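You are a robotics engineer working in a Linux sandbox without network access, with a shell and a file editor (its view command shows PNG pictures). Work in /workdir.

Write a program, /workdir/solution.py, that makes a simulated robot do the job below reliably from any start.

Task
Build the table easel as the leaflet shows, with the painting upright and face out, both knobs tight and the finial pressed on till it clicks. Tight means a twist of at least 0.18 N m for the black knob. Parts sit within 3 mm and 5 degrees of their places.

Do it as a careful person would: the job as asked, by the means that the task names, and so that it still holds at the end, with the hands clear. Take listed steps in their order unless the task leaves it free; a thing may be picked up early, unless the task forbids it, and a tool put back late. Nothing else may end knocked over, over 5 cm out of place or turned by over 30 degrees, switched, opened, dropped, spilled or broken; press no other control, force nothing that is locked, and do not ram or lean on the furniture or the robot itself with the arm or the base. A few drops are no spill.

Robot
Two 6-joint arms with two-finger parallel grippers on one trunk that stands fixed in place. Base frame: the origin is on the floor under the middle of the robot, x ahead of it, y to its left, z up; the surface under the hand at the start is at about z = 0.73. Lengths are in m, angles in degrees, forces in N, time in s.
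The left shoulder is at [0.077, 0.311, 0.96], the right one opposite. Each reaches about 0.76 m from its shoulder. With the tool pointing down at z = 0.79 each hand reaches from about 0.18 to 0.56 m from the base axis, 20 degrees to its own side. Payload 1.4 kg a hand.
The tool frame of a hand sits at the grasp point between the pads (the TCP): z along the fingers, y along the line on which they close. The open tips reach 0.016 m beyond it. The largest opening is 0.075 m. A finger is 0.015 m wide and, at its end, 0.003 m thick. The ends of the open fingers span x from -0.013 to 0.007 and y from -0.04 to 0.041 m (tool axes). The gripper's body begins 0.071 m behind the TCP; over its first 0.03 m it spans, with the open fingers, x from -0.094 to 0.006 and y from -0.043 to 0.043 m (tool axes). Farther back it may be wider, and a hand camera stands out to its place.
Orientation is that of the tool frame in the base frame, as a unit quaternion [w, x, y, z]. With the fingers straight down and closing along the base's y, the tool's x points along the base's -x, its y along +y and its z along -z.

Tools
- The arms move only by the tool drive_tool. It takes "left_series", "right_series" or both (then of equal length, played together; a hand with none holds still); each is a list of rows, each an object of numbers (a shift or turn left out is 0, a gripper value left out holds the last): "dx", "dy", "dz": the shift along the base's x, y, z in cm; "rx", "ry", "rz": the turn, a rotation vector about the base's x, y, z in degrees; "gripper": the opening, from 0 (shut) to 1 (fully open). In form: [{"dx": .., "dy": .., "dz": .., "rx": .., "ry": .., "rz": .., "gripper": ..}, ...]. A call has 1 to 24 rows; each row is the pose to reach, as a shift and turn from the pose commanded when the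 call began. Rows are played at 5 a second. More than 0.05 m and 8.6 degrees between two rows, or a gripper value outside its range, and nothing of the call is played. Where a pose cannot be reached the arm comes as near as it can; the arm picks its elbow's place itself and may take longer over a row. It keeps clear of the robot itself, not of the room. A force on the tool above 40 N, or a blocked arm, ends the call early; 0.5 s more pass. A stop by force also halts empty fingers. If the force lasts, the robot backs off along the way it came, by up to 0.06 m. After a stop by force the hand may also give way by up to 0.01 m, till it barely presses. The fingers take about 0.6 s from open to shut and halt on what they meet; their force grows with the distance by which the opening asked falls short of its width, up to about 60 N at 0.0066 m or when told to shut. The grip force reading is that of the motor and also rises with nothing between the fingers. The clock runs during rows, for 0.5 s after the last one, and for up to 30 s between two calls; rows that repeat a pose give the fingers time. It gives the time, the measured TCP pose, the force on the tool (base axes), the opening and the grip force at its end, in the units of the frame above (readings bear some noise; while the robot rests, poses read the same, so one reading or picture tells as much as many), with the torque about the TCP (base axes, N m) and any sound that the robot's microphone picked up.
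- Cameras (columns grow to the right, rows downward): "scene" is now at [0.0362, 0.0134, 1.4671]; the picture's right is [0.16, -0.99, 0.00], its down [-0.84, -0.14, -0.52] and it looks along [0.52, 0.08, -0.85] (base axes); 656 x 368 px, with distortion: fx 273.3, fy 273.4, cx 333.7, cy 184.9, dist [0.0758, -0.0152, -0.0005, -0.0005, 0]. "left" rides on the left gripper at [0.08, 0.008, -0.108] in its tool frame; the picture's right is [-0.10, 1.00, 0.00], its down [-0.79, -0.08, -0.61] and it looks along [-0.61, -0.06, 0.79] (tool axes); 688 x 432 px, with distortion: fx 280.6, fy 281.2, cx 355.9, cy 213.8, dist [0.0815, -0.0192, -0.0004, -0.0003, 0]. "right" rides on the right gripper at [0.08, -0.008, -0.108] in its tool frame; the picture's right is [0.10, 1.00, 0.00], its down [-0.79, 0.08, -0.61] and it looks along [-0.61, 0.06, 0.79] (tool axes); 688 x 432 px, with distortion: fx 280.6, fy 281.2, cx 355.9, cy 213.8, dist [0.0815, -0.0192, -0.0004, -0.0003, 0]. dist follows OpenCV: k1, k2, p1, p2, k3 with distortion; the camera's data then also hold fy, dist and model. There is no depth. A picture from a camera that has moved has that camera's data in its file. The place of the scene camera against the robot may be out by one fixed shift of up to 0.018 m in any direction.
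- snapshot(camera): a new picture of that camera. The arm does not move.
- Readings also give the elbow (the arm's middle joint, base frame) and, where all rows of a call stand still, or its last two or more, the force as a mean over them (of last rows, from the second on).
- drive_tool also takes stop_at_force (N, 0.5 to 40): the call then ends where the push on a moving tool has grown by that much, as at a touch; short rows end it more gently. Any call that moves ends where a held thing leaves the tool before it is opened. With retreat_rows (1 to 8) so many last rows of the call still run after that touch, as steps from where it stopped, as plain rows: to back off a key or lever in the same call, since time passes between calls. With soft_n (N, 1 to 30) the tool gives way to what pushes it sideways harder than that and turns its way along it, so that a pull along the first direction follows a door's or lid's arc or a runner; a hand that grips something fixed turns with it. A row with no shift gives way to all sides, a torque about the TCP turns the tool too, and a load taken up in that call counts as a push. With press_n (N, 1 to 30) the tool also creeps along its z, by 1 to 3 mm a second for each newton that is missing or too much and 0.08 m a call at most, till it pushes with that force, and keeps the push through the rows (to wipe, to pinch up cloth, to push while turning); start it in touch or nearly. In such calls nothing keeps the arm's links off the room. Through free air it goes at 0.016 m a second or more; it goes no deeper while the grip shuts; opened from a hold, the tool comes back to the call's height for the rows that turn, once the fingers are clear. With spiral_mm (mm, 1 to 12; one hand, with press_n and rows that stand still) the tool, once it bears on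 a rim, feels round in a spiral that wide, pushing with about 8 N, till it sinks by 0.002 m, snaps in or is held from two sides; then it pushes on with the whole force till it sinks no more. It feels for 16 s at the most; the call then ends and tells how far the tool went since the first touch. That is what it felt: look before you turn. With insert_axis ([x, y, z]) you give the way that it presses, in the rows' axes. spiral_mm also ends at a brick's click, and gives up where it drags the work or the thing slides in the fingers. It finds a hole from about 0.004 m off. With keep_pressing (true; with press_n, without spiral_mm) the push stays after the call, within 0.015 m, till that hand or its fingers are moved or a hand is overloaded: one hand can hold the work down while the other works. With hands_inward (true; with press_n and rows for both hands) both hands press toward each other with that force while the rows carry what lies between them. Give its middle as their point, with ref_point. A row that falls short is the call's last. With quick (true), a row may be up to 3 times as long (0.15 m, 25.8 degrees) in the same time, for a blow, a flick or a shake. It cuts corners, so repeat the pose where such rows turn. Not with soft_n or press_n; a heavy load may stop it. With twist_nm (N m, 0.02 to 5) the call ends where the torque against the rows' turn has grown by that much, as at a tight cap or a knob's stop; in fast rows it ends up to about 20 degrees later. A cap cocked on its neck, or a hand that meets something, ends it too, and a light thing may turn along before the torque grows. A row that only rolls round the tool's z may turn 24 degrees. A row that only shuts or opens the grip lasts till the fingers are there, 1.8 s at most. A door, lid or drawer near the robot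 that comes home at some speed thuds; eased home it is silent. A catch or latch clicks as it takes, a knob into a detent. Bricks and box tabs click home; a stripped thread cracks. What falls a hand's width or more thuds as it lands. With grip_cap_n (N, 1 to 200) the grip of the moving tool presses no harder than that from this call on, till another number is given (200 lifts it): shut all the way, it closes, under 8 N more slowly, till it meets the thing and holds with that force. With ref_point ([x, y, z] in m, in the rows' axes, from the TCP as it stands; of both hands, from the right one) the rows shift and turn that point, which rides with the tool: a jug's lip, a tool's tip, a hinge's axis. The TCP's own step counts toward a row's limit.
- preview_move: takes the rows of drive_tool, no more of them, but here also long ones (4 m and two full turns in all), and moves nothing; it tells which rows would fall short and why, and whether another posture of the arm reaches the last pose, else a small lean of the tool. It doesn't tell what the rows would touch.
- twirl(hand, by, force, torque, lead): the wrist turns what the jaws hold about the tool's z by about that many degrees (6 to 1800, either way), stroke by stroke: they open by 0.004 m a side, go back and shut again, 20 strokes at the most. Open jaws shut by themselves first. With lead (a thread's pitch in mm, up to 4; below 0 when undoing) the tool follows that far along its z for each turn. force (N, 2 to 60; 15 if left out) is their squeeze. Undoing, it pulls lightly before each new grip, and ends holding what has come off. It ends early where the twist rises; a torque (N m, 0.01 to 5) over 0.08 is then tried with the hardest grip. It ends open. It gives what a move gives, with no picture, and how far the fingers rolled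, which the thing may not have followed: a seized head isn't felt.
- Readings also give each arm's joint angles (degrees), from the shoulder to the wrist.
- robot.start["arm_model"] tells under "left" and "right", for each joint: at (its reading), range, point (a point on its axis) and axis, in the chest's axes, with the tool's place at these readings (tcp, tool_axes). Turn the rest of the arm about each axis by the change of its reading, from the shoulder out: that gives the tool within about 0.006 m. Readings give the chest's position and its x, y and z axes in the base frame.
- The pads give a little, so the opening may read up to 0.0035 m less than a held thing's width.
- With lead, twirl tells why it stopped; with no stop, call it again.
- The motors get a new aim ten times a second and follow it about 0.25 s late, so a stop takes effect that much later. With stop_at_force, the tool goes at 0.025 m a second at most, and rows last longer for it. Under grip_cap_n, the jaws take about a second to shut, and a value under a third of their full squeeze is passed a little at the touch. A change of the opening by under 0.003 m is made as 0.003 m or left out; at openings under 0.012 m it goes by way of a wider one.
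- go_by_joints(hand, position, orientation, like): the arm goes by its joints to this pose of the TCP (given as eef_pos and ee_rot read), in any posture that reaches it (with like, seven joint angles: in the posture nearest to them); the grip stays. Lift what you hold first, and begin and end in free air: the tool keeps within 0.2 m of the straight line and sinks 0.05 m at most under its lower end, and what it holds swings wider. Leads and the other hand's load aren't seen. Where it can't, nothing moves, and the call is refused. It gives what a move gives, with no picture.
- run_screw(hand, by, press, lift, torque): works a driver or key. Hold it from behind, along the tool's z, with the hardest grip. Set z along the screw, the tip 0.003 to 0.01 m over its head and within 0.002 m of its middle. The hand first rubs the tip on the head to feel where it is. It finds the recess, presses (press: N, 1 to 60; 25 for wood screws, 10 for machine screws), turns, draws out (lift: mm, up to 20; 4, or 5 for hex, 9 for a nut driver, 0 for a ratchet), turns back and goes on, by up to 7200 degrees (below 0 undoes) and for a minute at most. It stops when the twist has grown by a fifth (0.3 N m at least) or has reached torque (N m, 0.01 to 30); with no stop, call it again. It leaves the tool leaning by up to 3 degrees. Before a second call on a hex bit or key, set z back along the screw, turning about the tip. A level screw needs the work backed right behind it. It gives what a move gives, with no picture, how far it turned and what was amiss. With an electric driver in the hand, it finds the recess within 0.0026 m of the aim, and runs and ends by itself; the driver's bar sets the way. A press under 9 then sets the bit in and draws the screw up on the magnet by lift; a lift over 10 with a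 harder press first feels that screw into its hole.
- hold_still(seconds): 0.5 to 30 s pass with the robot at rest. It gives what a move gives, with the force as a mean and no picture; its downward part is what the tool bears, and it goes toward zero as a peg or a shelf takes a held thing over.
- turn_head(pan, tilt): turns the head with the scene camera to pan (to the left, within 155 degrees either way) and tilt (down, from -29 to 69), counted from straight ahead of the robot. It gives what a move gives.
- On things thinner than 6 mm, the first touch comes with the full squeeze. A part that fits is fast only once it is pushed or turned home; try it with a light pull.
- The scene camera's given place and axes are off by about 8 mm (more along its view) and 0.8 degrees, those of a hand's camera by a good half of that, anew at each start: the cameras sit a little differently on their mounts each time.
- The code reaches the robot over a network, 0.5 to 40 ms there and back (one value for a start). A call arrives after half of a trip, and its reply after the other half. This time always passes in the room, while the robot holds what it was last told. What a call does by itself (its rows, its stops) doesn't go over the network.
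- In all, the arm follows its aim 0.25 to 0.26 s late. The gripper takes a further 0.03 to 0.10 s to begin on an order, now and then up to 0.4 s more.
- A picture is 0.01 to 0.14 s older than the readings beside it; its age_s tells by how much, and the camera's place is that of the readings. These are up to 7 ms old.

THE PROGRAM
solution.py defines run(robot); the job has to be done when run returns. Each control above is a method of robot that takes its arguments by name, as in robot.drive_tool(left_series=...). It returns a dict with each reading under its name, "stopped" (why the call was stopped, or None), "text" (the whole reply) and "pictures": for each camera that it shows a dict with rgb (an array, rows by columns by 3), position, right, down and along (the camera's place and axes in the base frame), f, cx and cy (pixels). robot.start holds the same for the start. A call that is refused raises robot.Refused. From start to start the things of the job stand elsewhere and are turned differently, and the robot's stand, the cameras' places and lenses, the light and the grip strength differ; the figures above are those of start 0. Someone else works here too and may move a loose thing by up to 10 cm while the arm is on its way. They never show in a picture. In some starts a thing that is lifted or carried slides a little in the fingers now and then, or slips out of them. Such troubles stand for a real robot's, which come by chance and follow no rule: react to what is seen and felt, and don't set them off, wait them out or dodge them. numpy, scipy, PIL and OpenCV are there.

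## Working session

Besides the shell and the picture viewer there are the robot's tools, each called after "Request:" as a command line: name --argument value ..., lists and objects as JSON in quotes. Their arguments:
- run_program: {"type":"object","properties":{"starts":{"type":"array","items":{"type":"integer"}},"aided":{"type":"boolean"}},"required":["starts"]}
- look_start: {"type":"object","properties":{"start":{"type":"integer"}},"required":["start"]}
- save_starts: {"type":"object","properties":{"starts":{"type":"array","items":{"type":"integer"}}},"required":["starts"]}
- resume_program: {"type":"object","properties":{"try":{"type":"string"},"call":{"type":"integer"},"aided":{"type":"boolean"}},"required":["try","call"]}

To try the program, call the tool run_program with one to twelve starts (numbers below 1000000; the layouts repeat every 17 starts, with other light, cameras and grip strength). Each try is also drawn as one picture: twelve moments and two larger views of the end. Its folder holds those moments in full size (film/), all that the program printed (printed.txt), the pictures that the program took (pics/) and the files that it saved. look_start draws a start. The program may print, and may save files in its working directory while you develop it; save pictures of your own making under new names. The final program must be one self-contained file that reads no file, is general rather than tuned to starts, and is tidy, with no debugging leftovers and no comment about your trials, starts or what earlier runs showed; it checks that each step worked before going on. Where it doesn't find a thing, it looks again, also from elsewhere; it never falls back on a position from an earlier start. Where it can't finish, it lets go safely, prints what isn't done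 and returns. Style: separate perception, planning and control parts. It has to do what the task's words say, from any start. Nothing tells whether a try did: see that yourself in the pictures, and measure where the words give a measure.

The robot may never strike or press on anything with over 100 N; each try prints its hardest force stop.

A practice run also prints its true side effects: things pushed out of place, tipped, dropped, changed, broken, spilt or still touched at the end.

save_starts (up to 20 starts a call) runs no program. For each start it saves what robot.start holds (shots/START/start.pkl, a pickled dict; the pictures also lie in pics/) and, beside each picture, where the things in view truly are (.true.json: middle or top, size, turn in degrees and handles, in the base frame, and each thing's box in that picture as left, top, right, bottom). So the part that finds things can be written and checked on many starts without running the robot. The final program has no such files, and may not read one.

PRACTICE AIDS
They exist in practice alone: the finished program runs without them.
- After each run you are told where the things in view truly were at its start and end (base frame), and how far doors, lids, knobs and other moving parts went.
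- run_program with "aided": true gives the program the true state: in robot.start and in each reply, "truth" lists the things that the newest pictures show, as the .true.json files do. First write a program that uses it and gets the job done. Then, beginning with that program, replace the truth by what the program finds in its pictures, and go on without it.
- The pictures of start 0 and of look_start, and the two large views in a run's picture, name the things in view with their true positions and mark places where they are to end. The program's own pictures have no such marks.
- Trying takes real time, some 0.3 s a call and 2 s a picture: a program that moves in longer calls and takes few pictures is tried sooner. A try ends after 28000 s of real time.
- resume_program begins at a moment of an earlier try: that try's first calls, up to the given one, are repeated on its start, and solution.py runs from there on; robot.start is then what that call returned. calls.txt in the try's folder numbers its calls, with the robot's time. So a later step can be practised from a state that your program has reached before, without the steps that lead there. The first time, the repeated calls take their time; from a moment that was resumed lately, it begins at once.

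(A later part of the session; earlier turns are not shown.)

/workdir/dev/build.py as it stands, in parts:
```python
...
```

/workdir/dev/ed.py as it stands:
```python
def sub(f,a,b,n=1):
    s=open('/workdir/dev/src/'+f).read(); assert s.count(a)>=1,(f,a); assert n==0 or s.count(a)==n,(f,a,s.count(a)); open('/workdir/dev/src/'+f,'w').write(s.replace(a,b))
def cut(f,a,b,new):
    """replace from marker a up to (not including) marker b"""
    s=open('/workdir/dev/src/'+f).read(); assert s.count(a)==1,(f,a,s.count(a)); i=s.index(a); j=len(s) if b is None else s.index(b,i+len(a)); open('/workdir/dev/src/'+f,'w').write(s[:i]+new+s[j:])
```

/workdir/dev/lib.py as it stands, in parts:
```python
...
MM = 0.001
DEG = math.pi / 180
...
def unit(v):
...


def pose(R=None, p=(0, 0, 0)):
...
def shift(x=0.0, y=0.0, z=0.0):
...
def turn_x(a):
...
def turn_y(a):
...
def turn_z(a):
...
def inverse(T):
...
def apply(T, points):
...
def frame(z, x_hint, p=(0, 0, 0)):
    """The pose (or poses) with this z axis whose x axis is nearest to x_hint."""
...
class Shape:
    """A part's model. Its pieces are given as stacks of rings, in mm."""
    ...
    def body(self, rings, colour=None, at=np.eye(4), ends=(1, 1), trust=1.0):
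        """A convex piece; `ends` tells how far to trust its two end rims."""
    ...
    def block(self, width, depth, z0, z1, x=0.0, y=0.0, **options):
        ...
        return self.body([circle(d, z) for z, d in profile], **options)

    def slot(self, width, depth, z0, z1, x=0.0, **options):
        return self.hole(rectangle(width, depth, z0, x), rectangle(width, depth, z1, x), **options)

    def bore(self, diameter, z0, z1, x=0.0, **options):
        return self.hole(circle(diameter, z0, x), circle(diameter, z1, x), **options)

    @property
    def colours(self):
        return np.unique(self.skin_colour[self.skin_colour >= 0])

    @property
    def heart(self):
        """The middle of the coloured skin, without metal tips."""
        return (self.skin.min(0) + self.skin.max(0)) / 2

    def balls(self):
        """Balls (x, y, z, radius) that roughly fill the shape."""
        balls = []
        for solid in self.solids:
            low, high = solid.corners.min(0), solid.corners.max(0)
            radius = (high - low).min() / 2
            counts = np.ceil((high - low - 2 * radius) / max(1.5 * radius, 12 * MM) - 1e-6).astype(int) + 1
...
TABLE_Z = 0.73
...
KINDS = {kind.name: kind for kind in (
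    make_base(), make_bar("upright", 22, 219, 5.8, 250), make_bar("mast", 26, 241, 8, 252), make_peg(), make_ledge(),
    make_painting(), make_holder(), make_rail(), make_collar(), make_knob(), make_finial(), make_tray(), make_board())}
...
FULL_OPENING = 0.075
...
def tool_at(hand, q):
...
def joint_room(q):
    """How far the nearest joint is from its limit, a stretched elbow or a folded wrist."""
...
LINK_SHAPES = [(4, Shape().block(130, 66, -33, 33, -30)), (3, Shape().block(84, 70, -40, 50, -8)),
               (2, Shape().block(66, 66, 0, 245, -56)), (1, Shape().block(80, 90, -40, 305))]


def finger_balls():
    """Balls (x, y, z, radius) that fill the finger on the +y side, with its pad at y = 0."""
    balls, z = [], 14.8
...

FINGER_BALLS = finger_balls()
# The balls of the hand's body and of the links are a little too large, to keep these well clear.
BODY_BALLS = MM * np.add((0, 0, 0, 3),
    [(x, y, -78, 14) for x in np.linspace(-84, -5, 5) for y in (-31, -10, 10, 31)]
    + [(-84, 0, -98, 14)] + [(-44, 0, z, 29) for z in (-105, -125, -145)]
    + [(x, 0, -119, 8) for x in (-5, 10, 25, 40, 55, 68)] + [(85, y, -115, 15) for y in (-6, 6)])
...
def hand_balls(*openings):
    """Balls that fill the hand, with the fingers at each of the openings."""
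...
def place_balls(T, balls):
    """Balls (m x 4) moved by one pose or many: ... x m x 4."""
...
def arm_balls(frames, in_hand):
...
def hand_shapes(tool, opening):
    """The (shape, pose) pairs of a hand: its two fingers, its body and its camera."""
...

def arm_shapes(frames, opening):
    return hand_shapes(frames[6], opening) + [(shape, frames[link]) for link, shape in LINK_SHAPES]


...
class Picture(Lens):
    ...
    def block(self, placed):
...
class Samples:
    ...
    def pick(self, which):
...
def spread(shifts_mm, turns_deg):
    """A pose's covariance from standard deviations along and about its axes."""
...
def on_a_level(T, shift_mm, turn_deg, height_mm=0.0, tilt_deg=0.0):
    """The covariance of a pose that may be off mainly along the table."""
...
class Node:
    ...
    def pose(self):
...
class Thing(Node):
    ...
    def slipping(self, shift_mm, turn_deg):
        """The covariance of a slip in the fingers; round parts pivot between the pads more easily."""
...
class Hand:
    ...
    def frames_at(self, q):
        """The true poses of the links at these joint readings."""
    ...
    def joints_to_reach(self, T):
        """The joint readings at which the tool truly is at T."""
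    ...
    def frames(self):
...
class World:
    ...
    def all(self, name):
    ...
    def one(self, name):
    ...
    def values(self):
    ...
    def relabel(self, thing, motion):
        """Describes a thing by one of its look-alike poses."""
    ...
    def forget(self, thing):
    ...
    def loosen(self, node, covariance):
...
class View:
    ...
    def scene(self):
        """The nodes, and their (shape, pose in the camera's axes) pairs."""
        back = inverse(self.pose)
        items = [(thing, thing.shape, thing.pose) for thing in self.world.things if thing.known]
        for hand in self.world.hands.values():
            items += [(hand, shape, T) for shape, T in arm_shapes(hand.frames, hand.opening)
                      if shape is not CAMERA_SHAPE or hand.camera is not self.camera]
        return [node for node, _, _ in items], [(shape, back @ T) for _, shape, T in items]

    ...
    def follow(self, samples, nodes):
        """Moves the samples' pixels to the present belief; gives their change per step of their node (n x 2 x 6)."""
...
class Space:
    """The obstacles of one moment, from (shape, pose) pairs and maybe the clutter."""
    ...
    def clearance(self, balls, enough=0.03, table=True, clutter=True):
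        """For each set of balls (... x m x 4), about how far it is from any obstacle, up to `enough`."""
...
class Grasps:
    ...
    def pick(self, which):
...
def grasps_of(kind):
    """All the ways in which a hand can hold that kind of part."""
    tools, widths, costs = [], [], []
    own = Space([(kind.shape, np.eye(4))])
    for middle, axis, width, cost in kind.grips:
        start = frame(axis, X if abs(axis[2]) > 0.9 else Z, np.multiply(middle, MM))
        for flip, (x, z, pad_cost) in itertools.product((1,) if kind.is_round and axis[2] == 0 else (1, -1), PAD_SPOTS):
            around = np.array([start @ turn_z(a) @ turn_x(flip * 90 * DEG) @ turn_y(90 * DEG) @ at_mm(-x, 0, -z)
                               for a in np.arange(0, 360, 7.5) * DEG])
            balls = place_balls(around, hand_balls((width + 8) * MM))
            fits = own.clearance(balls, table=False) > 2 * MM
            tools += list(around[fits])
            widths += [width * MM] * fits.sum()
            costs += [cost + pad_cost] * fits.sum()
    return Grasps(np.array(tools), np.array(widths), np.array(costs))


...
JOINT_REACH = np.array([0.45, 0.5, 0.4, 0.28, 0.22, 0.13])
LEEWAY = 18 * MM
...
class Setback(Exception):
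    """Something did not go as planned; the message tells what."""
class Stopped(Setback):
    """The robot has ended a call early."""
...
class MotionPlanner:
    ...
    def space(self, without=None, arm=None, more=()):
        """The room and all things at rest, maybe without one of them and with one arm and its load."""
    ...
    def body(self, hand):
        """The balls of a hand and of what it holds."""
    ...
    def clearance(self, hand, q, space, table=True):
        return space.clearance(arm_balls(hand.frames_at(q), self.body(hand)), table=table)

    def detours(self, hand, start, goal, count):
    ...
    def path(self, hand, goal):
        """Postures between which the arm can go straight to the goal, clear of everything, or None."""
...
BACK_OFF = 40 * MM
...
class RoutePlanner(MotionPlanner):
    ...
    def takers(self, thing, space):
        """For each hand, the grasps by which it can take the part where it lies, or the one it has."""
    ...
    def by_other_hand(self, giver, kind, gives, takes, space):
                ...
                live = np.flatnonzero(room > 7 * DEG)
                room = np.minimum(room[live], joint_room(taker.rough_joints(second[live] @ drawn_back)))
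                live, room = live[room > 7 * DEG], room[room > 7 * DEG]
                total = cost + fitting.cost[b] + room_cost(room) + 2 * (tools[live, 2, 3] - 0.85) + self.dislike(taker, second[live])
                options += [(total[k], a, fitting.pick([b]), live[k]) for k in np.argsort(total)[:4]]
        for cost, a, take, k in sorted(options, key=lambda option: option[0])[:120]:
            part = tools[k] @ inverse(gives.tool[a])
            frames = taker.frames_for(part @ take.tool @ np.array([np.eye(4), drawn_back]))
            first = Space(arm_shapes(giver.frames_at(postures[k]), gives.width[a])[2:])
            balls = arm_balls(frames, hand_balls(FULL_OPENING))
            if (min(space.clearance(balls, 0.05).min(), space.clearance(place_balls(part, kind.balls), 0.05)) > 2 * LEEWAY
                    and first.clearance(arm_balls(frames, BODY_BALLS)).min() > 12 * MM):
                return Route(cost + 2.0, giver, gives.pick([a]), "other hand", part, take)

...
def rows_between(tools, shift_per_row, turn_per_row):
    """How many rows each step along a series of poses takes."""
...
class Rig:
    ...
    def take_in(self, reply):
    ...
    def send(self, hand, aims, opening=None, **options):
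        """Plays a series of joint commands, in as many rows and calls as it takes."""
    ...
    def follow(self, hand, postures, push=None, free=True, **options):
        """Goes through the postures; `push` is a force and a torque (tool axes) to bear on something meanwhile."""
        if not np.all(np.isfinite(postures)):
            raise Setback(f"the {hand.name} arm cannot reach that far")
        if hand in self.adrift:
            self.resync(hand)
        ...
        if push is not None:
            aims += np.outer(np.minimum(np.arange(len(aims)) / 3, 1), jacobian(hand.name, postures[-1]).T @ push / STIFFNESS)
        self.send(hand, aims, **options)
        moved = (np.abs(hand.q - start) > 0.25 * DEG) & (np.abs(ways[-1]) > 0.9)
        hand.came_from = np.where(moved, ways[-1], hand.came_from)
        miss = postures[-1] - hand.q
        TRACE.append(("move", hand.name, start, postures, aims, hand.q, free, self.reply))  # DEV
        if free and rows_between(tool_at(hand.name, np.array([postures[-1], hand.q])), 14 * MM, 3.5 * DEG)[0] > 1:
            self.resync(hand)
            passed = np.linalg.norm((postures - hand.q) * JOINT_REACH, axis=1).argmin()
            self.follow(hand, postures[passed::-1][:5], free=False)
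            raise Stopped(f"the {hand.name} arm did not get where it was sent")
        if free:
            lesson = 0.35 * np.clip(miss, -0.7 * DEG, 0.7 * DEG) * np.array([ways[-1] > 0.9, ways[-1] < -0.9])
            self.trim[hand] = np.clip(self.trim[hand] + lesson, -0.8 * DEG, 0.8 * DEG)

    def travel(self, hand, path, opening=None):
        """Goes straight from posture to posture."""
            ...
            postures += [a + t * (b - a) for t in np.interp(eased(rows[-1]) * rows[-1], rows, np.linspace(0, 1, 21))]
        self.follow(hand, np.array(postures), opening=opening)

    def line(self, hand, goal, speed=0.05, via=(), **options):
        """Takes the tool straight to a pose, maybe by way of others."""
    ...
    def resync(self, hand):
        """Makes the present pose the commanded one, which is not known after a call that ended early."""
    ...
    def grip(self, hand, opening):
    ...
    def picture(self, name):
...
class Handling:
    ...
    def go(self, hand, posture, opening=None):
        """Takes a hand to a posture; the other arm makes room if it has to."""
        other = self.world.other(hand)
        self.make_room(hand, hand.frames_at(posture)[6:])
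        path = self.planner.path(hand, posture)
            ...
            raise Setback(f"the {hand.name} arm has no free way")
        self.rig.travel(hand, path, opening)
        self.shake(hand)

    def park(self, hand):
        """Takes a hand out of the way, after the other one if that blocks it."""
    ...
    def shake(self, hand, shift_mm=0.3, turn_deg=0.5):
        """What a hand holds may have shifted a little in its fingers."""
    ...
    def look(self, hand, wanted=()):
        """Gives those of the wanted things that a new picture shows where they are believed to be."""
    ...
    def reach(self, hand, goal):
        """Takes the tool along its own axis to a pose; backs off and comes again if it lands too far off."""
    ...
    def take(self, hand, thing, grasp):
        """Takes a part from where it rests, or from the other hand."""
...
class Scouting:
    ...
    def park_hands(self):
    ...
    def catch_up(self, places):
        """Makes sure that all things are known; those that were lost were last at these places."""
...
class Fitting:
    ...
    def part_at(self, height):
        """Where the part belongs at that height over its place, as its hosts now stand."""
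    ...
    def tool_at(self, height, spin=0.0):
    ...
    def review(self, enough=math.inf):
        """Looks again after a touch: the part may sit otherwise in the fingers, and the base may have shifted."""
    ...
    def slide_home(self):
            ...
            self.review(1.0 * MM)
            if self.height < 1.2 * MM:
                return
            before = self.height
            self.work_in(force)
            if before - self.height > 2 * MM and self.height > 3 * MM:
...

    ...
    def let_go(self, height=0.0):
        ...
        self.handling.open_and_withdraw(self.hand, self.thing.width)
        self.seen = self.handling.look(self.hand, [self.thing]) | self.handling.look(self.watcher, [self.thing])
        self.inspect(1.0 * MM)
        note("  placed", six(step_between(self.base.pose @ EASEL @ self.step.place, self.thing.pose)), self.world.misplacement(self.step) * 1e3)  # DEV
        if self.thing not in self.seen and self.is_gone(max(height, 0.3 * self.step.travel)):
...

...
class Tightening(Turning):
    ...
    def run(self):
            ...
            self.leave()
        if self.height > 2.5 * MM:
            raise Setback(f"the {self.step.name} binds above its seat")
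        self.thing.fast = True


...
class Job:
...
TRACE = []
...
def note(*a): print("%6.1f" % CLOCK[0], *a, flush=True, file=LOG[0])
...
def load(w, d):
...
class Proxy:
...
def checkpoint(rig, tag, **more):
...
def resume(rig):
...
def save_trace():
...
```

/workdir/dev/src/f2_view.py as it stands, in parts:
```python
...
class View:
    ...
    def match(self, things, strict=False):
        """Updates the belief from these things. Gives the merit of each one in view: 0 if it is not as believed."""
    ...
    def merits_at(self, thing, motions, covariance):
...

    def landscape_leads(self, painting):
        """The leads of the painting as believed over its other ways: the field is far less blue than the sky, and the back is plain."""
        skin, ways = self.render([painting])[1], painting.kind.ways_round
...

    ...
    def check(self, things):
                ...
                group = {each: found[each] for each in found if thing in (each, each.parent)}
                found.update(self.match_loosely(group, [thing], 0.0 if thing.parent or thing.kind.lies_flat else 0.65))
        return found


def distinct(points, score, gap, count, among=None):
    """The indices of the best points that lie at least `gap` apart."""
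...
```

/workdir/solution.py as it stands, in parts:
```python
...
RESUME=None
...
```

```bash
cd /workdir/dev; cp -r src /tmp/src_before_036; cat > e1.py <<'E'
from ed import *
# 1 fingers keep their opening on the way
sub('l1_skills.py','''        """Takes a hand to a posture; the other arm makes room if it has to."""
        other = self.world.other(hand)
''','''        """Takes a hand to a posture; the other arm makes room if it has to. The fingers narrow before, or widen after."""
        other = self.world.other(hand)
        if opening is not None and opening < hand.opening - MM:
            self.rig.grip(hand, opening)
''')
sub('l1_skills.py','''        self.rig.travel(hand, path, opening)
        self.shake(hand)
''','''        self.rig.travel(hand, path)
        self.shake(hand)
        if opening is not None and opening > hand.opening + MM:
            self.rig.grip(hand, opening)
''')
sub('k_rig.py','def travel(self, hand, path, opening=None):','def travel(self, hand, path):')
sub('k_rig.py','self.follow(hand, np.array(postures), opening=opening)','self.follow(hand, np.array(postures))')
sub('i_motion.py','''        return space.clearance(arm_balls(hand.frames_at(q), self.body(hand)), table=table)
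''','''        return space.clearance(arm_balls(hand.frames_at(q), np.r_[self.body(hand), BETWEEN_FINGERS]), table=table)
''')
sub('c2_robot.py','''FINGER_BALLS = finger_balls()
''','''FINGER_BALLS = finger_balls()
BETWEEN_FINGERS = FINGER_BALLS[FINGER_BALLS[:, 2] > -35 * MM][::4] * (1, 0, 1, 1)
''')
# 5 arms apart
sub('c2_robot.py','''               (2, Shape().block(66, 66, 0, 245, -56)), (1, Shape().block(80, 90, -40, 305))]
''','''               (2, Shape().block(66, 66, 0, 245, -56)), (1, Shape().block(80, 90, -40, 305))]
# The robot takes its links for larger than they are when it keeps its arms apart.
LINK_HULLS = [(4, Shape().block(142, 78, -39, 39, -30)), (3, Shape().block(100, 86, -48, 58, -8)),
              (2, Shape().block(94, 94, -14, 259, -56)), (1, Shape().block(108, 118, -40, 319))]
''')
sub('c2_robot.py','''def arm_shapes(frames, opening):
    return hand_shapes(frames[6], opening) + [(shape, frames[link]) for link, shape in LINK_SHAPES]
''','''def arm_shapes(frames, opening, links=LINK_HULLS):
    return hand_shapes(frames[6], opening) + [(shape, frames[link]) for link, shape in links]
''')
sub('f2_view.py','arm_shapes(hand.frames, hand.opening)','arm_shapes(hand.frames, hand.opening, LINK_SHAPES)')
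sub('j_routes.py','''            first = Space(arm_shapes(giver.frames_at(postures[k]), gives.width[a])[2:])
            balls = arm_balls(frames, hand_balls(FULL_OPENING))
            if (min(space.clearance(balls, 0.05).min(), space.clearance(place_balls(part, kind.balls), 0.05)) > 2 * LEEWAY
                    and first.clearance(arm_balls(frames, BODY_BALLS)).min() > 12 * MM):
''','''            first = arm_shapes(giver.frames_at(postures[k]), gives.width[a])
            balls = arm_balls(frames, hand_balls(FULL_OPENING))
            if (min(space.clearance(balls, 0.05).min(), space.clearance(place_balls(part, kind.balls), 0.05)) > 2 * LEEWAY
                    and Space(first[2:4]).clearance(arm_balls(frames, BODY_BALLS)).min() > 12 * MM
                    and Space(first[4:]).clearance(balls).min() > 6 * MM):
''')
sub('k_rig.py','''        self.send(hand, aims, **options)
        moved =''','''        try:
            self.send(hand, aims, **options)
            if free and rows_between(tool_at(hand.name, np.array([postures[-1], hand.q])), 14 * MM, 3.5 * DEG)[0] > 1:
                self.resync(hand)
                raise Stopped(f"the {hand.name} arm did not get where it was sent")
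        except Stopped:
            TRACE.append(("move", hand.name, start, postures, aims, hand.q, free, self.reply))  # DEV
            if free:
                passed = np.linalg.norm((postures - hand.q) * JOINT_REACH, axis=1).argmin()
                self.follow(hand, postures[passed::-1][:5], free=False)
            raise
        moved =''')
cut('k_rig.py','''        if free and rows_between(tool_at(hand.name, np.array([postures[-1], hand.q])), 14 * MM, 3.5 * DEG)[0] > 1:
            self.resync(hand)
            passed''','''        if free:
            lesson''','')
# 3 rail
sub('m_fitting.py','''    @property
    def height(self):
        return np.max((apply(self.thing.pose, self.step.tips) - apply(self.part_at(0), self.step.tips)) @ self.out)
''','''    @property
    def tip_heights(self):
        return (apply(self.thing.pose, self.step.tips) - apply(self.part_at(0), self.step.tips)) @ self.out

    @property
    def height(self):
        return self.tip_heights.max()
''')
sub('m_fitting.py','''            if self.height < 1.2 * MM:
                return
            before = self.height
''','''            if self.tip_heights.min() < (1.2 if force < 8 else 1.8) * MM and self.height < 4 * MM:
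                return
            before = self.height
''')
# 4 knob
sub('m_fitting.py','''        self.handling.look(self.hand, [self.thing])
        self.review(0.4 * MM)
''','''        self.world.loosen(self.thing, spread((0.1, 0.1, 1.2), 0.1))
        self.handling.look(self.hand, [self.thing])
        self.review(0.4 * MM)
''')
sub('m_fitting.py','''        if self.height > 2.5 * MM:
            raise Setback(f"the {self.step.name} binds above its seat")
''','''        over_collar = min(np.linalg.norm(self.thing.pose[:3, 3] - collar.middle) for collar in self.world.all("collar")) - 4.5 * MM
        if min(self.height, over_collar) > 2.5 * MM:
            raise Setback(f"the {self.step.name} binds above its seat")
''')
# 2 grasps
sub('h_space.py','''            balls = place_balls(around, hand_balls((width + 8) * MM))
            fits = own.clearance(balls, table=False) > 2 * MM
''','''            when_open, when_shut = (own.clearance(place_balls(around, hand_balls((width + slack) * MM)), table=False) for slack in (8, 1))
            fits = (when_open > 2 * MM) & (when_shut > -0.5 * MM)
''')
E
python -c "
import sys; sys.path.insert(0,'.')
import lib
print({k:len(lib.grasps_of(v)) for k,v in lib.KINDS.items() if v.grips})"
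python e1.py; python build.py; python -c "
import sys; sys.path.insert(0,'.')
import lib
print({k:len(lib.grasps_of(v)) for k,v in lib.KINDS.items() if v.grips}); print(len(lib.BETWEEN_FINGERS), len(lib.FINGER_BALLS))"; cat lk.py; grep -n "finial" ../runs/035_start75/log.txt | sed -n 1,200p | grep -n -i "look\|route\|grip" | tail -22 | cut -c1-220
```

```text
{'base': 638, 'upright': 4390, 'mast': 4244, 'peg': 960, 'ledge': 4034, 'painting': 4422, 'holder': 2880, 'rail': 1760, 'collar': 1200, 'knob': 720, 'finial': 436}
3953 lines
{'base': 638, 'upright': 4390, 'mast': 4244, 'peg': 960, 'ledge': 4034, 'painting': 4422, 'holder': 2880, 'rail': 1760, 'collar': 1200, 'knob': 720, 'finial': 401}
13 64
from tools import *
import sys
def looks(run):
    tr=pickle.load(open(f'/workdir/runs/{run}/trace.pkl','rb'));return {t[4]:t for t in tr if t[0]=='look'}
def files(run):
    fs=[f for f in sorted(glob.glob(f'/workdir/runs/{run}/pics/*.png'),key=lambda f:int(f.split('/')[-1].split('_')[0])) if not f.split('/')[-1].startswith('000')]
    ns=[int(l.split()[0]) for l in open(f'/workdir/runs/{run}/calls.txt') if 'snapshot' in l]
    return dict(zip(ns[::-1],fs[::-1]))
def load_picture(f):
    d=json.load(open(f[:-4]+'.json'));d['rgb']=cv2.imread(f)[:,:,::-1].copy();return Picture(d)
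def view_of(run,L,n):
    t=L[n];w=load(World(),t[2]);h=w.hands[t[1]];f=files(run)[n];assert t[1] in f
    return View(w,load_picture(f),h.camera),[w.things[i] for i in t[3]]
if __name__=='__main__':
    run=sys.argv[1];L=looks(run);ims=[];ns=list(map(int,sys.argv[2:]))
    for n in ns:
        v,wanted=view_of(run,L,n);w=v.world
        near=[t for t in w.things if t.known and np.linalg.norm(t.middle-v.pose[:3,3])<0.4+t.shape.radius]
        f=v.check(near);ims.append(draw(v,near,marks=f))
    sheet(ims,'/tmp/lk.png',2,1.0,ns)
5:1215:2263.8   look right #1052 2 bad: [] [('finial', 0.88, '[-0.6 0.1 0.4|0.1 0.0 0.0]')]
8:1218:2263.8  route finial 4.3 right goal [ 0. 12. 11.] [ 0.   -0.99 -0.13] [ 1.  0. -0.] [0.476, 0.017, 0.983]
9:1219:2273.0   look right #1055 2 bad: [] [('finial', 0.8, '[-0.1 -0.1 0.3|-0.1 0.0 0.1]')]
10:1220:2275.0   look right #1057 2 bad: [] [('finial', 0.82, '[-0.8 -0.2 0.8|-0.1 -0.2 -0.3]')]
11:1223:2281.7   look right #1062 2 bad: ['finial'] [('finial', 0.0, '[0.0 -0.2 0.0|-0.0 -0.0 0.0]')]
12:1224:2281.7  route finial 2.5 right goal [-0. 12. 11.] [-0.   -0.99 -0.13] [ 1.  0. -0.] [0.476, 0.017, 0.983]
14:1227:2290.4   look right #1066 9 bad: ['finial'] [('finial', 0.0, '[-0.0 -0.0 -0.0|0.0 0.0 0.0]'), ('mast', 0.92, '[1.2 -0.8 -0.8|0.0 -0.1 0.2]')]
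15:1230:2294.5   look left #1068 8 bad: [] [('finial', 0.65, '[0.3 0.3 3.1|2.6 -2.7 0.2]'), ('mast', 0.82, '[0.0 -0.6 -1.0|-0.1 -0.1 0.1]')]
16:1233:2300.3   look left #1070 9 bad: [] [('finial', 0.72, '[0.7 -0.2 -0.6|0.8 -1.3 0.3]'), ('mast', 0.9, '[0.3 -0.8 -0.7|-0.1 -0.0 -0.0]')]
17:1236:2305.5   look left #1072 8 bad: [] [('finial', 0.69, '[1.8 1.7 0.3|4.3 -4.0 -0.1]'), ('mast', 0.77, '[0.8 -0.3 -0.4|-0.0 -0.1 0.0]')]
18:1240:2309.8   look right #1075 10 bad: ['finial'] [('finial', 0.0, '[-0.0 -0.1 -0.0|0.0 0.0 0.0]'), ('mast', 0.76, '[0.3 -0.1 -0.7|0.1 -0.1 0.2]')]
19:1241:2309.8   look left #1076 8 bad: [] [('finial', 0.89, '[2.6 2.9 0.7|5.2 -7.6 -0.5]'), ('mast', 0.85, '[0.2 0.0 -0.2|-0.0 -0.0 0.0]')]
20:1244:2317.1   look left #1079 9 bad: [] [('finial', 0.78, '[0.6 -0.5 -0.6|1.2 0.6 1.0]'), ('mast', 0.8, '[0.3 -0.1 -0.4|-0.0 -0.0 -0.1]')]
```

```bash
cd /workdir/dev; cat > e1.py <<'E'
from ed import *
sub('f2_view.py','''    def landscape_leads(self, painting):
''','''    def match_pivoted(self, thing):
        """Tries a held part at other angles between the pads; gives its merit, or 0."""
        pads = inverse(thing.local) @ shift(z=7 * MM)
        motions = [pads @ turn_y(angle * DEG) @ inverse(pads) for angle in (-50, -32, -16, 16, 32, 50)]
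        merits = self.merits_at(thing, motions, thing.slipping(3, 4))
        note("  pivoted", thing.kind.name, merits.round(2))  # DEV
        if merits.max() < 0.68:
            return 0.0
        self.world.relabel(thing, motions[merits.argmax()])
        self.world.loosen(thing, thing.slipping(3, 4))
        return self.match([thing]).get(thing, 0.0)

    def landscape_leads(self, painting):
''')
sub('f2_view.py','''0.0 if thing.parent or thing.kind.lies_flat else 0.65))
        return found
''','''0.0 if thing.parent or thing.kind.lies_flat else 0.65))
            if not found[thing] and thing.holder is self.camera.parent is not None:
                found[thing] = self.match_pivoted(thing)
        return found
''')
E
python e1.py; python build.py; python lk.py 035_start75 1062 1066 1075 1076 | tail; grep -c "bad: \[[^]]" ../runs/03[45]*/log.txt
```

```text
3967 lines
   0.0   pivoted finial [0.4  0.4  0.5  0.71 0.73 0.72]
   0.0   pivoted finial [0.36 0.47 0.47 0.74 0.76 0.66]
   0.0   pivoted finial [0.42 0.48 0.56 0.6  0.52 0.56]
../runs/034_start64/log.txt:17
../runs/034_start65/log.txt:20
../runs/034_start76/log.txt:37
../runs/034_start80/log.txt:34
../runs/035_start75/log.txt:38
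../runs/035_start81/log.txt:17
../runs/035_start82/log.txt:32
../runs/035_start83/log.txt:46
```

View /tmp/lk.png

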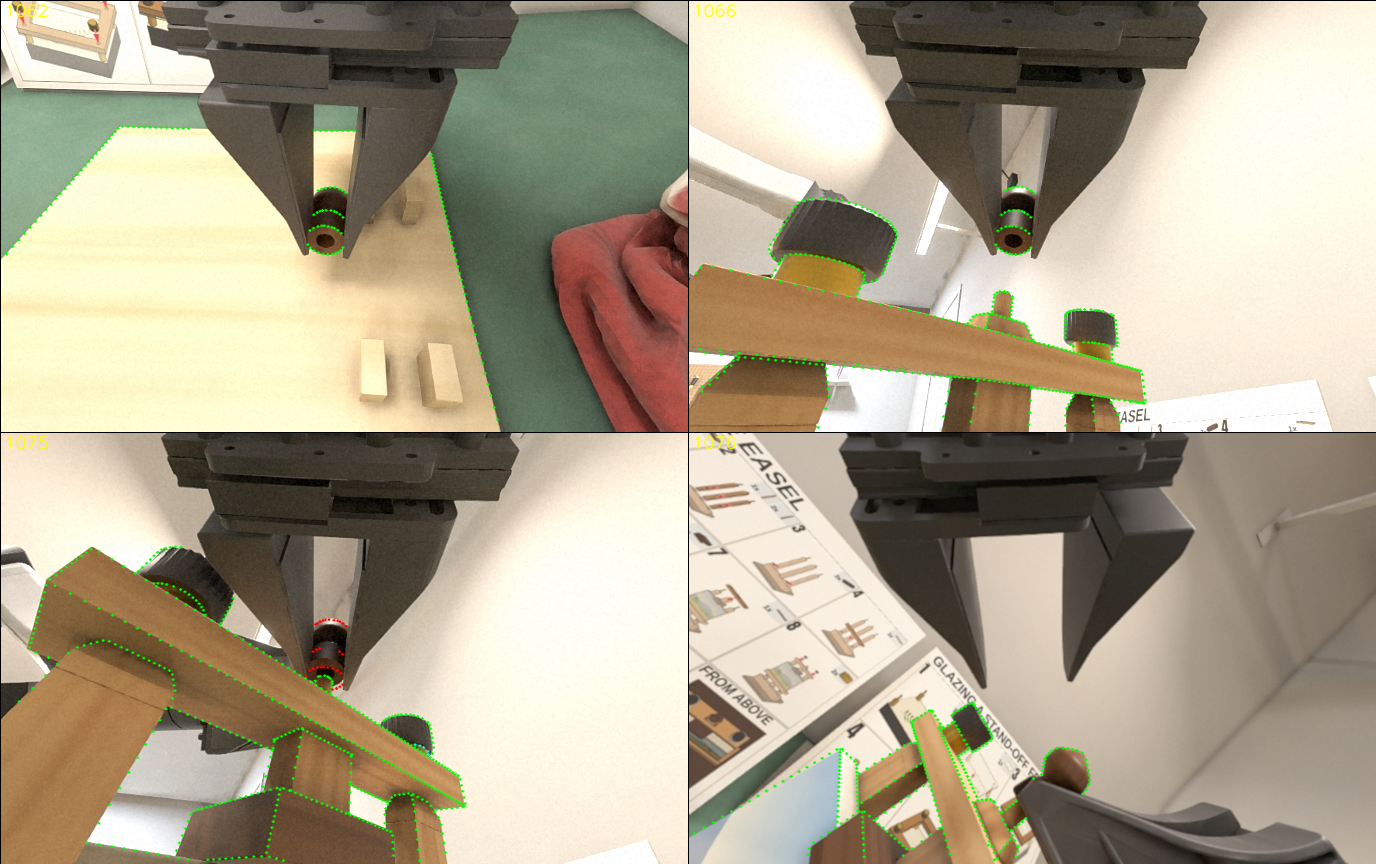

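```bash
cd /workdir/dev; cat > r7.py <<'E'
def topple(job, P, lean=30):
    H,pl,rig,w=job.handling,job.planner,job.rig,job.world
    space=pl.space(without=P); tk=pl.takers(P,space)
    hand=min((h for h in tk if len(tk[h])),key=lambda h:tk[h].cost[0])
    H.take(hand,P,tk[hand].pick([0]))
    best=None
    for k in range(6000):
        x,y,yaw=pl.random.uniform((0.28,-0.25,0),(0.45,0.25,6.283))
        T=shift(x,y,TABLE_Z+8*MM)@turn_z(yaw)@turn_x(lean*DEG)
        flat=shift(x,y,TABLE_Z+9*MM)@turn_z(yaw)@turn_x(np.sign(lean)*90*DEG)
        q=hand.joints_to_reach(np.array([T,shift(z=0.04)@T])@inverse(P.local))
        if joint_room(q).min()<10*DEG: continue
        g=min(space.clearance(place_balls(flat,P.kind.balls),0.08,table=False),2*space.clearance(arm_balls(hand.frames_at(q),hand_balls(0.075))).min())
        if best is None or g>best[0]: best=g,T
    T=best[1];note('topple at',best[0],T[:3,3])
    H.go(hand,hand.joints_to_reach(shift(z=0.04)@T@inverse(P.local)))
    rig.line(hand,T@inverse(P.local))
    place=P.middle;w.forget(P);hand.load=0
    rig.grip(hand,FULL_OPENING);rig.line(hand,shift(z=0.03)@hand.pose@shift(z=-0.05))
    job.scouting.park_hands();job.scouting.catch_up([place])
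    checkpoint(rig,'toppled')
def run(robot):
    try:
        job=Job(Proxy(robot));job.world.logged=True
        H,pl,rig,w=job.handling,job.planner,job.rig,job.world
        P=w.one('painting')
        if RESUME: resume(rig);job.scouting.surveyed=True
        else:
            job.scouting.catch_up([]);topple(job,P)
        note('painting',P.pose.round(3).tolist())
        for a in (20,12):
            space=pl.space(without=P);opts=[]
            for sx,sz in itertools.product((-1,1),(-1,1)):
                corner=apply(P.pose,np.array([85*sx,0,55+55*sz])*MM);d=unit(P.pose[:3,:3]@np.array([-sx,0,-sz])*(1,1,0))
                low=apply(P.pose,P.shape.corners)[:,2].min()
                T=frame(-Z,d,np.r_[(corner+d*(a-5.9)*MM)[:2],low+18*MM])
                for hand in w.hands.values():
                    q=hand.joints_to_reach(np.array([T,shift(z=0.05)@T]))
                    if joint_room(q).min()>4*DEG and space.clearance(arm_balls(hand.frames_at(q[0]),hand_balls(0.06)))>1*MM: opts.append((joint_room(q).min(),hand,inverse(P.pose)@T))
            _,hand,tool=max(opts,key=lambda o:o[0])
            H.park(w.other(hand))
            H.go(hand,hand.joints_to_reach(P.pose@tool@shift(z=-BACK_OFF)),2*a*MM+14*MM)
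            for back in (BACK_OFF,0.6*BACK_OFF):
                w.loosen(P,on_a_level(P.pose,0.7,0.5,0.3,0.5));H.look(hand,[P]);rig.line(hand,P.pose@tool@shift(z=0.4*BACK_OFF-back))
            H.reach(hand,P.pose@tool)
            def tell(tag): note(tag,hand.opening,rig.reply[hand.name+'_finger_force']);rig.picture(hand.name)
            for o in (2*a+2,2*a-2,2*a-6,0):
                rig.grip(hand,o*MM);tell('grip %d'%o)
                if o==2*a-6:
                    rig.line(hand,shift(z=0.03)@hand.pose);tell('lifted');rig.line(hand,shift(z=-0.03)@hand.pose,free=False)
            rig.line(hand,shift(z=0.04)@hand.pose);tell('lifted')
            rig.take_in(rig.robot.hold_still(seconds=5));tell('held');rig.picture('scene')
            rig.line(hand,shift(z=-0.03)@hand.pose,free=False);rig.grip(hand,0.06);rig.line(hand,shift(z=0.04)@hand.pose)
            place=P.middle;w.forget(P);job.scouting.park_hands();job.scouting.catch_up([place])
    except Exception: traceback.print_exc(file=__import__('sys').stdout)
    save_trace()
E
python build.py r7.py
```

```text
3967 lines
```

Request:
run_program --starts '[82]' --aided true

```text
start 82: the program ran to its end; ended at 321 s after 152 calls; force stops 0; side effects: none; picture: runs/036_start82/film.png
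truly, at the start (base frame, m): easel base middle [0.5, 0.068, 0.756], turned -90.0 degrees; easel upright middle [0.562, 0.225, 0.752], turned -88.0 degrees; stop peg middle [0.432, -0.092, 0.749], turned -91.0 degrees; brass collar middle [0.523, -0.228, 0.74], turned -159.0 degrees; easel upright middle [0.561, 0.279, 0.752], turned -88.0 degrees; stop peg middle [0.431, -0.142, 0.749], turned -91.0 degrees; easel mast middle [0.56, 0.335, 0.752], turned -88.0 degrees; easel ledge middle [0.539, 0.5, 0.754], turned -24.0 degrees; top rail middle [0.551, 0.397, 0.751], turned 2.0 degrees; landscape painting middle [0.527, -0.294, 0.791], turned 179.0 degrees; canvas holder middle [0.628, -0.126, 0.746], turned 89.0 degrees; black knob middle [0.387, -0.221, 0.744], turned 134.0 degrees; black knob middle [0.448, -0.358, 0.738], turned 21.0 degrees; walnut finial middle [0.523, -0.167, 0.747], turned 75.0 degrees; red team shirt middle [0.516, -0.489, 0.765], its own corners (two of the hem, then the upper outer ends) [[0.436, -0.483, 0.732], [0.515, -0.463, 0.731], [0.534, -0.587, 0.731], [0.456, -0.416, 0.733]], the middle of its top edge [0.608, -0.541, 0.732], 18% lying open; shipping label middle [0.383, 0.661, 0.805], turned -90.0 degrees
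truly, at the end (base frame, m): easel base middle [0.5, 0.068, 0.756], turned -90.0 degrees; easel upright middle [0.562, 0.225, 0.752], turned -88.0 degrees; stop peg middle [0.432, -0.092, 0.749], turned -91.0 degrees; brass collar middle [0.523, -0.228, 0.74], turned -159.0 degrees; easel upright middle [0.561, 0.279, 0.752], turned -88.0 degrees; stop peg middle [0.431, -0.142, 0.749], turned -91.0 degrees; brass collar middle [0.552, -0.353, 0.734], turned -160.0 degrees; easel mast middle [0.56, 0.335, 0.752], turned -88.0 degrees; easel ledge middle [0.539, 0.5, 0.754], turned -24.0 degrees; top rail middle [0.551, 0.397, 0.751], turned 2.0 degrees; landscape painting middle [0.295, 0.112, 0.738], turned -84.0 degrees; canvas holder middle [0.628, -0.126, 0.746], turned 89.0 degrees; black knob middle [0.387, -0.221, 0.744], turned 134.0 degrees; black knob middle [0.448, -0.358, 0.738], turned 21.0 degrees; walnut finial middle [0.522, -0.167, 0.747], turned 127.0 degrees; shipping label middle [0.383, 0.661, 0.805], turned -90.0 degrees
```

```bash
cd /workdir/dev; sed -n '/topple at/,$p' ../runs/036_start82/log.txt | cut -c1-200; cat ../runs/036_start82/printed.txt | tail; cat sh2.py; grep snapshot ../runs/036_start82/calls.txt | tail -40 | cut -c1-60 | awk '{printf "%s:%s ", $1,$NF}'
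```

```text
 113.3 topple at 0.0551928 [0.35 0.13 0.74]
 133.9   overview left 0.715
 139.4   look left #53 2 bad: [] []
 139.4   overview left 0.375
 142.6   look left #55 4 bad: [] []
 142.6   overview left 0.224
 148.2   look left #57 5 bad: [] []
 148.2   overview left 0.089
 150.8   look left #59 6 bad: [] []
 150.8   overview left 0.054
 155.1   look left #61 2 bad: [] []
 158.6   overview right 0.042
 164.0   look right #64 5 bad: [] []
 164.0   overview right 0.024
 169.7   find painting 304,125 0.83/6; painting 276,93 0.59/6; painting 715,-16 0.55/4;
 169.7   find
 169.7 CHECKPOINT 65 toppled
 169.7 painting [[-0.077, 0.008, 0.997, 0.249], [0.997, 0.001, 0.077, 0.121], [0.0, 1.0, -0.008, 0.739], [0.0, 0.0, 0.0, 1.0]]
 175.4   look left #68 4 bad: [] [('painting', 0.97, '[-0.4 0.1 0.8|-0.3 0.1 0.1]')]
 175.4   leads painting [3.  0.1 3. ]
 177.4   look left #70 4 bad: ['upright'] [('painting', 0.98, '[-0.3 -0.2 -0.4|-0.0 -0.0 0.1]')]
 177.4   leads painting [3.  0.1 3. ]
 181.1   reach [-1.3 -0.8 -0.3|0.1 -0.2 -0.2]
 181.8 grip 42 0.042 0.1
 183.0 grip 38 0.038 0.0
 183.9 grip 34 0.034 0.3
 186.1 lifted 0.034 0.1
 189.1 grip 0 0.0 44.1
 191.5 lifted 0.0 44.3
 197.0 held 0.0 43.3
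 205.7   overview left 0.654
 211.0   look left #95 2 bad: [] []
 211.0   overview left 0.358
 218.7   look left #98 7 bad: [] []
 218.7   overview left 0.207
 222.7   look left #100 5 bad: [] []
 222.7   overview left 0.087
 227.5   look left #102 5 bad: ['upright'] []
 227.5   overview left 0.051
 232.8   look left #104 7 bad: [] []
 235.8   overview right 0.048
 240.1   look right #107 3 bad: [] []
 240.1   overview right 0.025
 244.5   find painting 302,121 0.84/6; painting 274,89 0.54/5; painting 329,154 0.51/6; painting 334,95 0.50/6;
 244.5   find
 250.3   look left #111 5 bad: ['upright'] [('painting', 0.98, '[1.0 0.2 -0.7|0.1 0.1 0.2]')]
 252.3   look left #113 5 bad: ['upright'] [('painting', 0.98, '[-0.2 0.1 -0.0|0.1 -0.1 -0.1]')]
 255.9   reach [-0.0 -0.6 -0.4|-0.1 0.1 -0.4]
 256.8 grip 26 0.0258 0.1
 257.9 grip 22 0.0218 0.0
 259.1 grip 18 0.0178 0.0
 261.3 lifted 0.0178 0.0
 264.3 grip 0 0.0 43.5
 266.6 lifted 0.0 43.6
 272.1 held 0.0 43.9
 280.8   overview left 0.662
 284.9   look left #138 5 bad: [] []
 284.9   overview left 0.345
 290.2   look left #140 4 bad: [] []
 290.2   overview left 0.209
 294.5   look left #142 3 bad: [] []
 294.5   overview left 0.107
 298.9   look left #144 8 bad: [] []
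 298.9   overview left 0.064
 303.4   look left #146 4 bad: [] []
 308.0   overview right 0.052
 314.5   look right #150 4 bad: [] []
 314.5   overview right 0.035
 321.0   find painting 294,108 0.82/6; painting 260,135 0.63/6; painting 321,142 0.53/6;
 321.0   find
"""sh2.py RUN n...: plain pictures of some looks, brightened"""
from lk import *
run=sys.argv[1];F=files(run);ns=list(map(int,sys.argv[2:]))
print(sorted(k for k in F if min(ns)-10<k<max(ns)+10))
ns=[min(F,key=lambda k:abs(k-n)) for n in ns]
ims=[np.clip(255*(cv2.imread(F[n])/255.)**0.7,0,255).astype(np.uint8) for n in ns]
sheet(ims,'/tmp/lk.png',2,1.0,ns)
53:snapshot 55:snapshot 57:snapshot 59:snapshot 61:snapshot 64:snapshot 68:snapshot 70:snapshot 74:snapshot 76:snapshot 78:snapshot 80:snapshot 83:snapshot 85:snapshot 87:snapshot 88:snapshot 93:snapshot 95:snapshot 98:snapshot 100:snapshot 102:snapshot 104:snapshot 107:snapshot 111:snapshot 113:snapshot 117:snapshot 119:snapshot 121:snapshot 123:snapshot 126:snapshot 128:snapshot 130:snapshot 131:snapshot 136:snapshot 138:snapshot 140:snapshot 142:snapshot 144:snapshot 146:snapshot 150:snapshot 
```

```bash
cd /workdir/dev; python sh2.py 036_start82 74 78 83 87 >/dev/null
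```

```text
(no output)
```

View /tmp/lk.png

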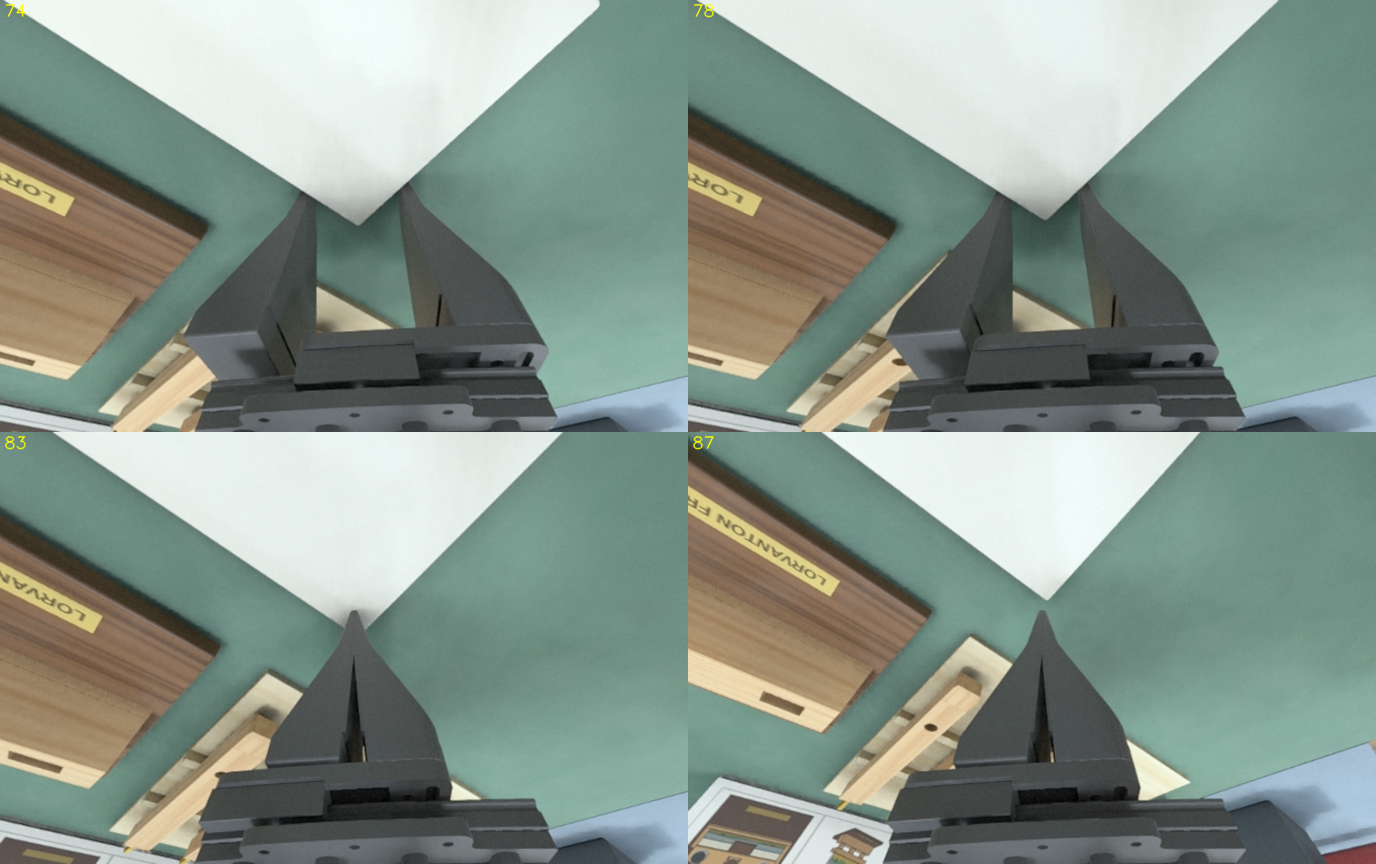

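```bash
cd /workdir/runs; grep -H "slipped out" */log.txt | cut -c1-120; echo; for d in */; do n=$(grep -c "CHECKPOINT.* holding painting" $d/log.txt 2>/dev/null); [ "${n:-0}" -gt 0 ] && echo -n "${d%/} "; done; echo; cd ..; python - <<'E'
import json,glob
for s in range(17):
    fs=glob.glob(f'shots/{s}/pics/*scene*.true.json')
    if not fs: continue
    t=json.load(open(fs[0])); t=t if isinstance(t,list) else t.get('things',t)
    g=lambda n:[[round(v,2) for v in x['centre'][:2]] for x in t if x['name']==n]
    print(s,'base',g('easel base'),'paint',g('landscape painting'),'peg',g('stop peg')[:1],'mast',g('easel mast'))
E
```

```text
026_start1/log.txt: 231.7 SETBACK the upright slipped out of the fingers
026_start2/log.txt: 166.5 SETBACK the mast slipped out of the fingers
026_start2/log.txt: 235.6 SETBACK the mast slipped out of the fingers
027_start22/log.txt: 582.8 SETBACK the painting slipped out of the fingers
032_start37/log.txt: 346.2 SETBACK the upright slipped out of the fingers
032_start37/log.txt: 716.5 SETBACK the ledge slipped out of the fingers
035_start81/log.txt: 630.7 SETBACK the ledge slipped out of the fingers
035_start81/log.txt: 789.3 SETBACK the painting slipped out of the fingers
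035_start82/log.txt: 172.6 SETBACK the mast slipped out of the fingers

026_start0 026_start2 026_start4 027_start20 027_start22 027_start33 031_start28 031_start39 032_start28 032_start44 033_start57 033_start60 034_start76 034_start80 035_start75 035_start81 035_start82 035_start83 
0 base [[0.54, 0.11]] paint [[0.53, -0.31]] peg [[0.43, -0.11]] mast [[0.53, 0.35]]
1 base [[0.52, 0.06]] paint [[0.53, -0.31]] peg [[0.43, -0.11]] mast [[0.54, 0.34]]
2 base [[0.53, 0.0]] paint [[0.58, -0.36]] peg [[0.48, -0.16]] mast [[0.59, 0.29]]
3 base [[0.41, 0.16]] paint [[0.53, -0.2]] peg [[0.44, 0.0]] mast [[0.54, 0.42]]
4 base [[0.47, -0.03]] paint [[0.53, -0.41]] peg [[0.43, -0.21]] mast [[0.53, 0.25]]
5 base [[0.5, 0.07]] paint [[0.53, -0.32]] peg [[0.42, -0.12]] mast [[0.54, 0.34]]
6 base [[0.55, 0.1]] paint [[0.58, -0.31]] peg [[0.48, -0.11]] mast [[0.45, 0.36]]
7 base [[0.51, 0.11]] paint [[0.53, -0.31]] peg [[0.43, -0.11]] mast [[0.53, 0.35]]
8 base [[0.45, 0.08]] paint [[0.52, -0.3]] peg [[0.43, -0.1]] mast [[0.56, 0.34]]
9 base [[0.48, -0.13]] paint [[0.53, -0.5]] peg [[0.43, -0.3]] mast [[0.57, 0.13]]
10 base [[0.47, 0.02]] paint [[0.58, -0.36]] peg [[0.48, -0.16]] mast [[0.58, 0.3]]
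11 base [[0.54, 0.04]] paint [[0.58, -0.36]] peg [[0.48, -0.16]] mast [[0.58, 0.31]]
12 base [[0.45, 0.02]] paint [[0.53, -0.36]] peg [[0.44, -0.15]] mast [[0.55, 0.28]]
13 base [[0.46, -0.03]] paint [[0.53, -0.39]] peg [[0.43, -0.19]] mast [[0.56, 0.24]]
14 base [[0.5, 0.07]] paint [[0.53, -0.29]] peg [[0.43, -0.09]] mast [[0.56, 0.34]]
15 base [[0.39, 0.16]] paint [[0.53, -0.21]] peg [[0.43, -0.01]] mast [[0.54, 0.42]]
16 base [[0.47, 0.08]] paint [[0.54, -0.32]] peg [[0.41, -0.14]] mast [[0.53, 0.36]]
```

```bash
cd /workdir/runs; for r in 027_start22 035_start81; do grep -B8 -A40 "painting slipped" $r/log.txt | grep -v "overview\|look \|leads" | head -14 | cut -c1-230; echo; done; grep -B3 "slipped out" 026_start1/log.txt 026_start2/log.txt 032_start37/log.txt 035_start8[12]/log.txt | grep "route\|SETBACK" | cut -c1-70
```

```text
 556.8  route painting 0.5 right goal [ 5. -0. 98.] [-0.61  0.   -0.79] [-0. -1.  0.] [0.422, 0.067, 0.822]
 571.5   ways [0.88 0.89 0.9  0.9 ]
 573.6   ways [0.85 0.86 0.86 0.85]
 577.5   reach [0.4 -0.3 -0.1|-0.0 0.1 0.1]
 578.8   grip 0.0157 0.016 24.9
 581.3   STOP right stopped in row 8 (right hand): the held thing left the tool; the commanded pose is now the measured one None
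 582.8 SETBACK the painting slipped out of the fingers
 582.8 STEP painting
 643.3   find painting 527,-318 0.69/7; painting 714,-147 0.61/3;
 643.3   find
 643.3  route painting 0.5 right goal [ 5. -0. 98.] [-0.61  0.   -0.79] [-0. -1.  0.] [0.421, 0.067, 0.822]
 647.7   ways [0.88 0.87 0.87 0.88]
 649.8   ways [0.87 0.87 0.88 0.88]
 653.7   reach [0.0 0.3 0.4|-0.0 -0.0 0.0]

 781.8   reach [0.2 0.6 -0.2|-0.0 -0.0 -0.1]
 782.7   grip 0.0155 0.016 35.1
 785.1  route painting 0.5 right goal [  7.  -0. 104.] [-0.5  -0.   -0.87] [ 0. -1.  0.] [0.361, 0.004, 0.822]
 785.1 CHECKPOINT 389 holding painting
 787.8   STOP right stopped in row 6 (right hand): the held thing left the tool; the commanded pose is now the measured one None [ 0.62 22.31 82.19 40.99 88.88  8.53] [ 28.89   1.31  69.06  60.99 103.76  54.26]
 789.3 SETBACK the painting slipped out of the fingers
 789.3 STEP painting
 800.6   TRUE #398 [0.357, 0.002] 156.0 ('peg', [-66, 1, 22])
 810.1   TRUE #401 [0.357, 0.002] 156.0
 846.8   TRUE #414 [0.357, 0.002] 156.0 ('peg', [-66, 1, 22])
 851.1   TRUE #416 [0.357, 0.002] 156.0
 861.3   find painting 540,-287 0.77/8; painting 505,-312 0.51/8; knob 367,547 0.56/0;
 861.3   find knob 598,-256 0.58/2; knob 563,-250 0.53/2; knob 585,-265 0.51/2;
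 861.3   find knob 599,-256 0.59/2; knob 580,-253 0.58/2; knob 560,-250 0.54/2;

026_start1/log.txt- 227.3  route upright 0.5 left goal [ -0.   7. 101.
026_start1/log.txt: 231.7 SETBACK the upright slipped out of the finge
026_start2/log.txt: 166.5 SETBACK the mast slipped out of the fingers
026_start2/log.txt- 231.1  route mast 3.2 left other hand [-0.  3. 98.
026_start2/log.txt: 235.6 SETBACK the mast slipped out of the fingers
032_start37/log.txt- 341.9  route upright 3.7 left other hand [ 0.  4.
032_start37/log.txt: 346.2 SETBACK the upright slipped out of the fing
032_start37/log.txt- 711.9  route ledge 14.2 left table [-68.  -8.  18
032_start37/log.txt: 716.5 SETBACK the ledge slipped out of the finger
035_start81/log.txt: 630.7 SETBACK the ledge slipped out of the finger
035_start81/log.txt- 785.1  route painting 0.5 right goal [  7.  -0. 1
035_start81/log.txt: 789.3 SETBACK the painting slipped out of the fin
035_start82/log.txt: 172.6 SETBACK the mast slipped out of the fingers
```

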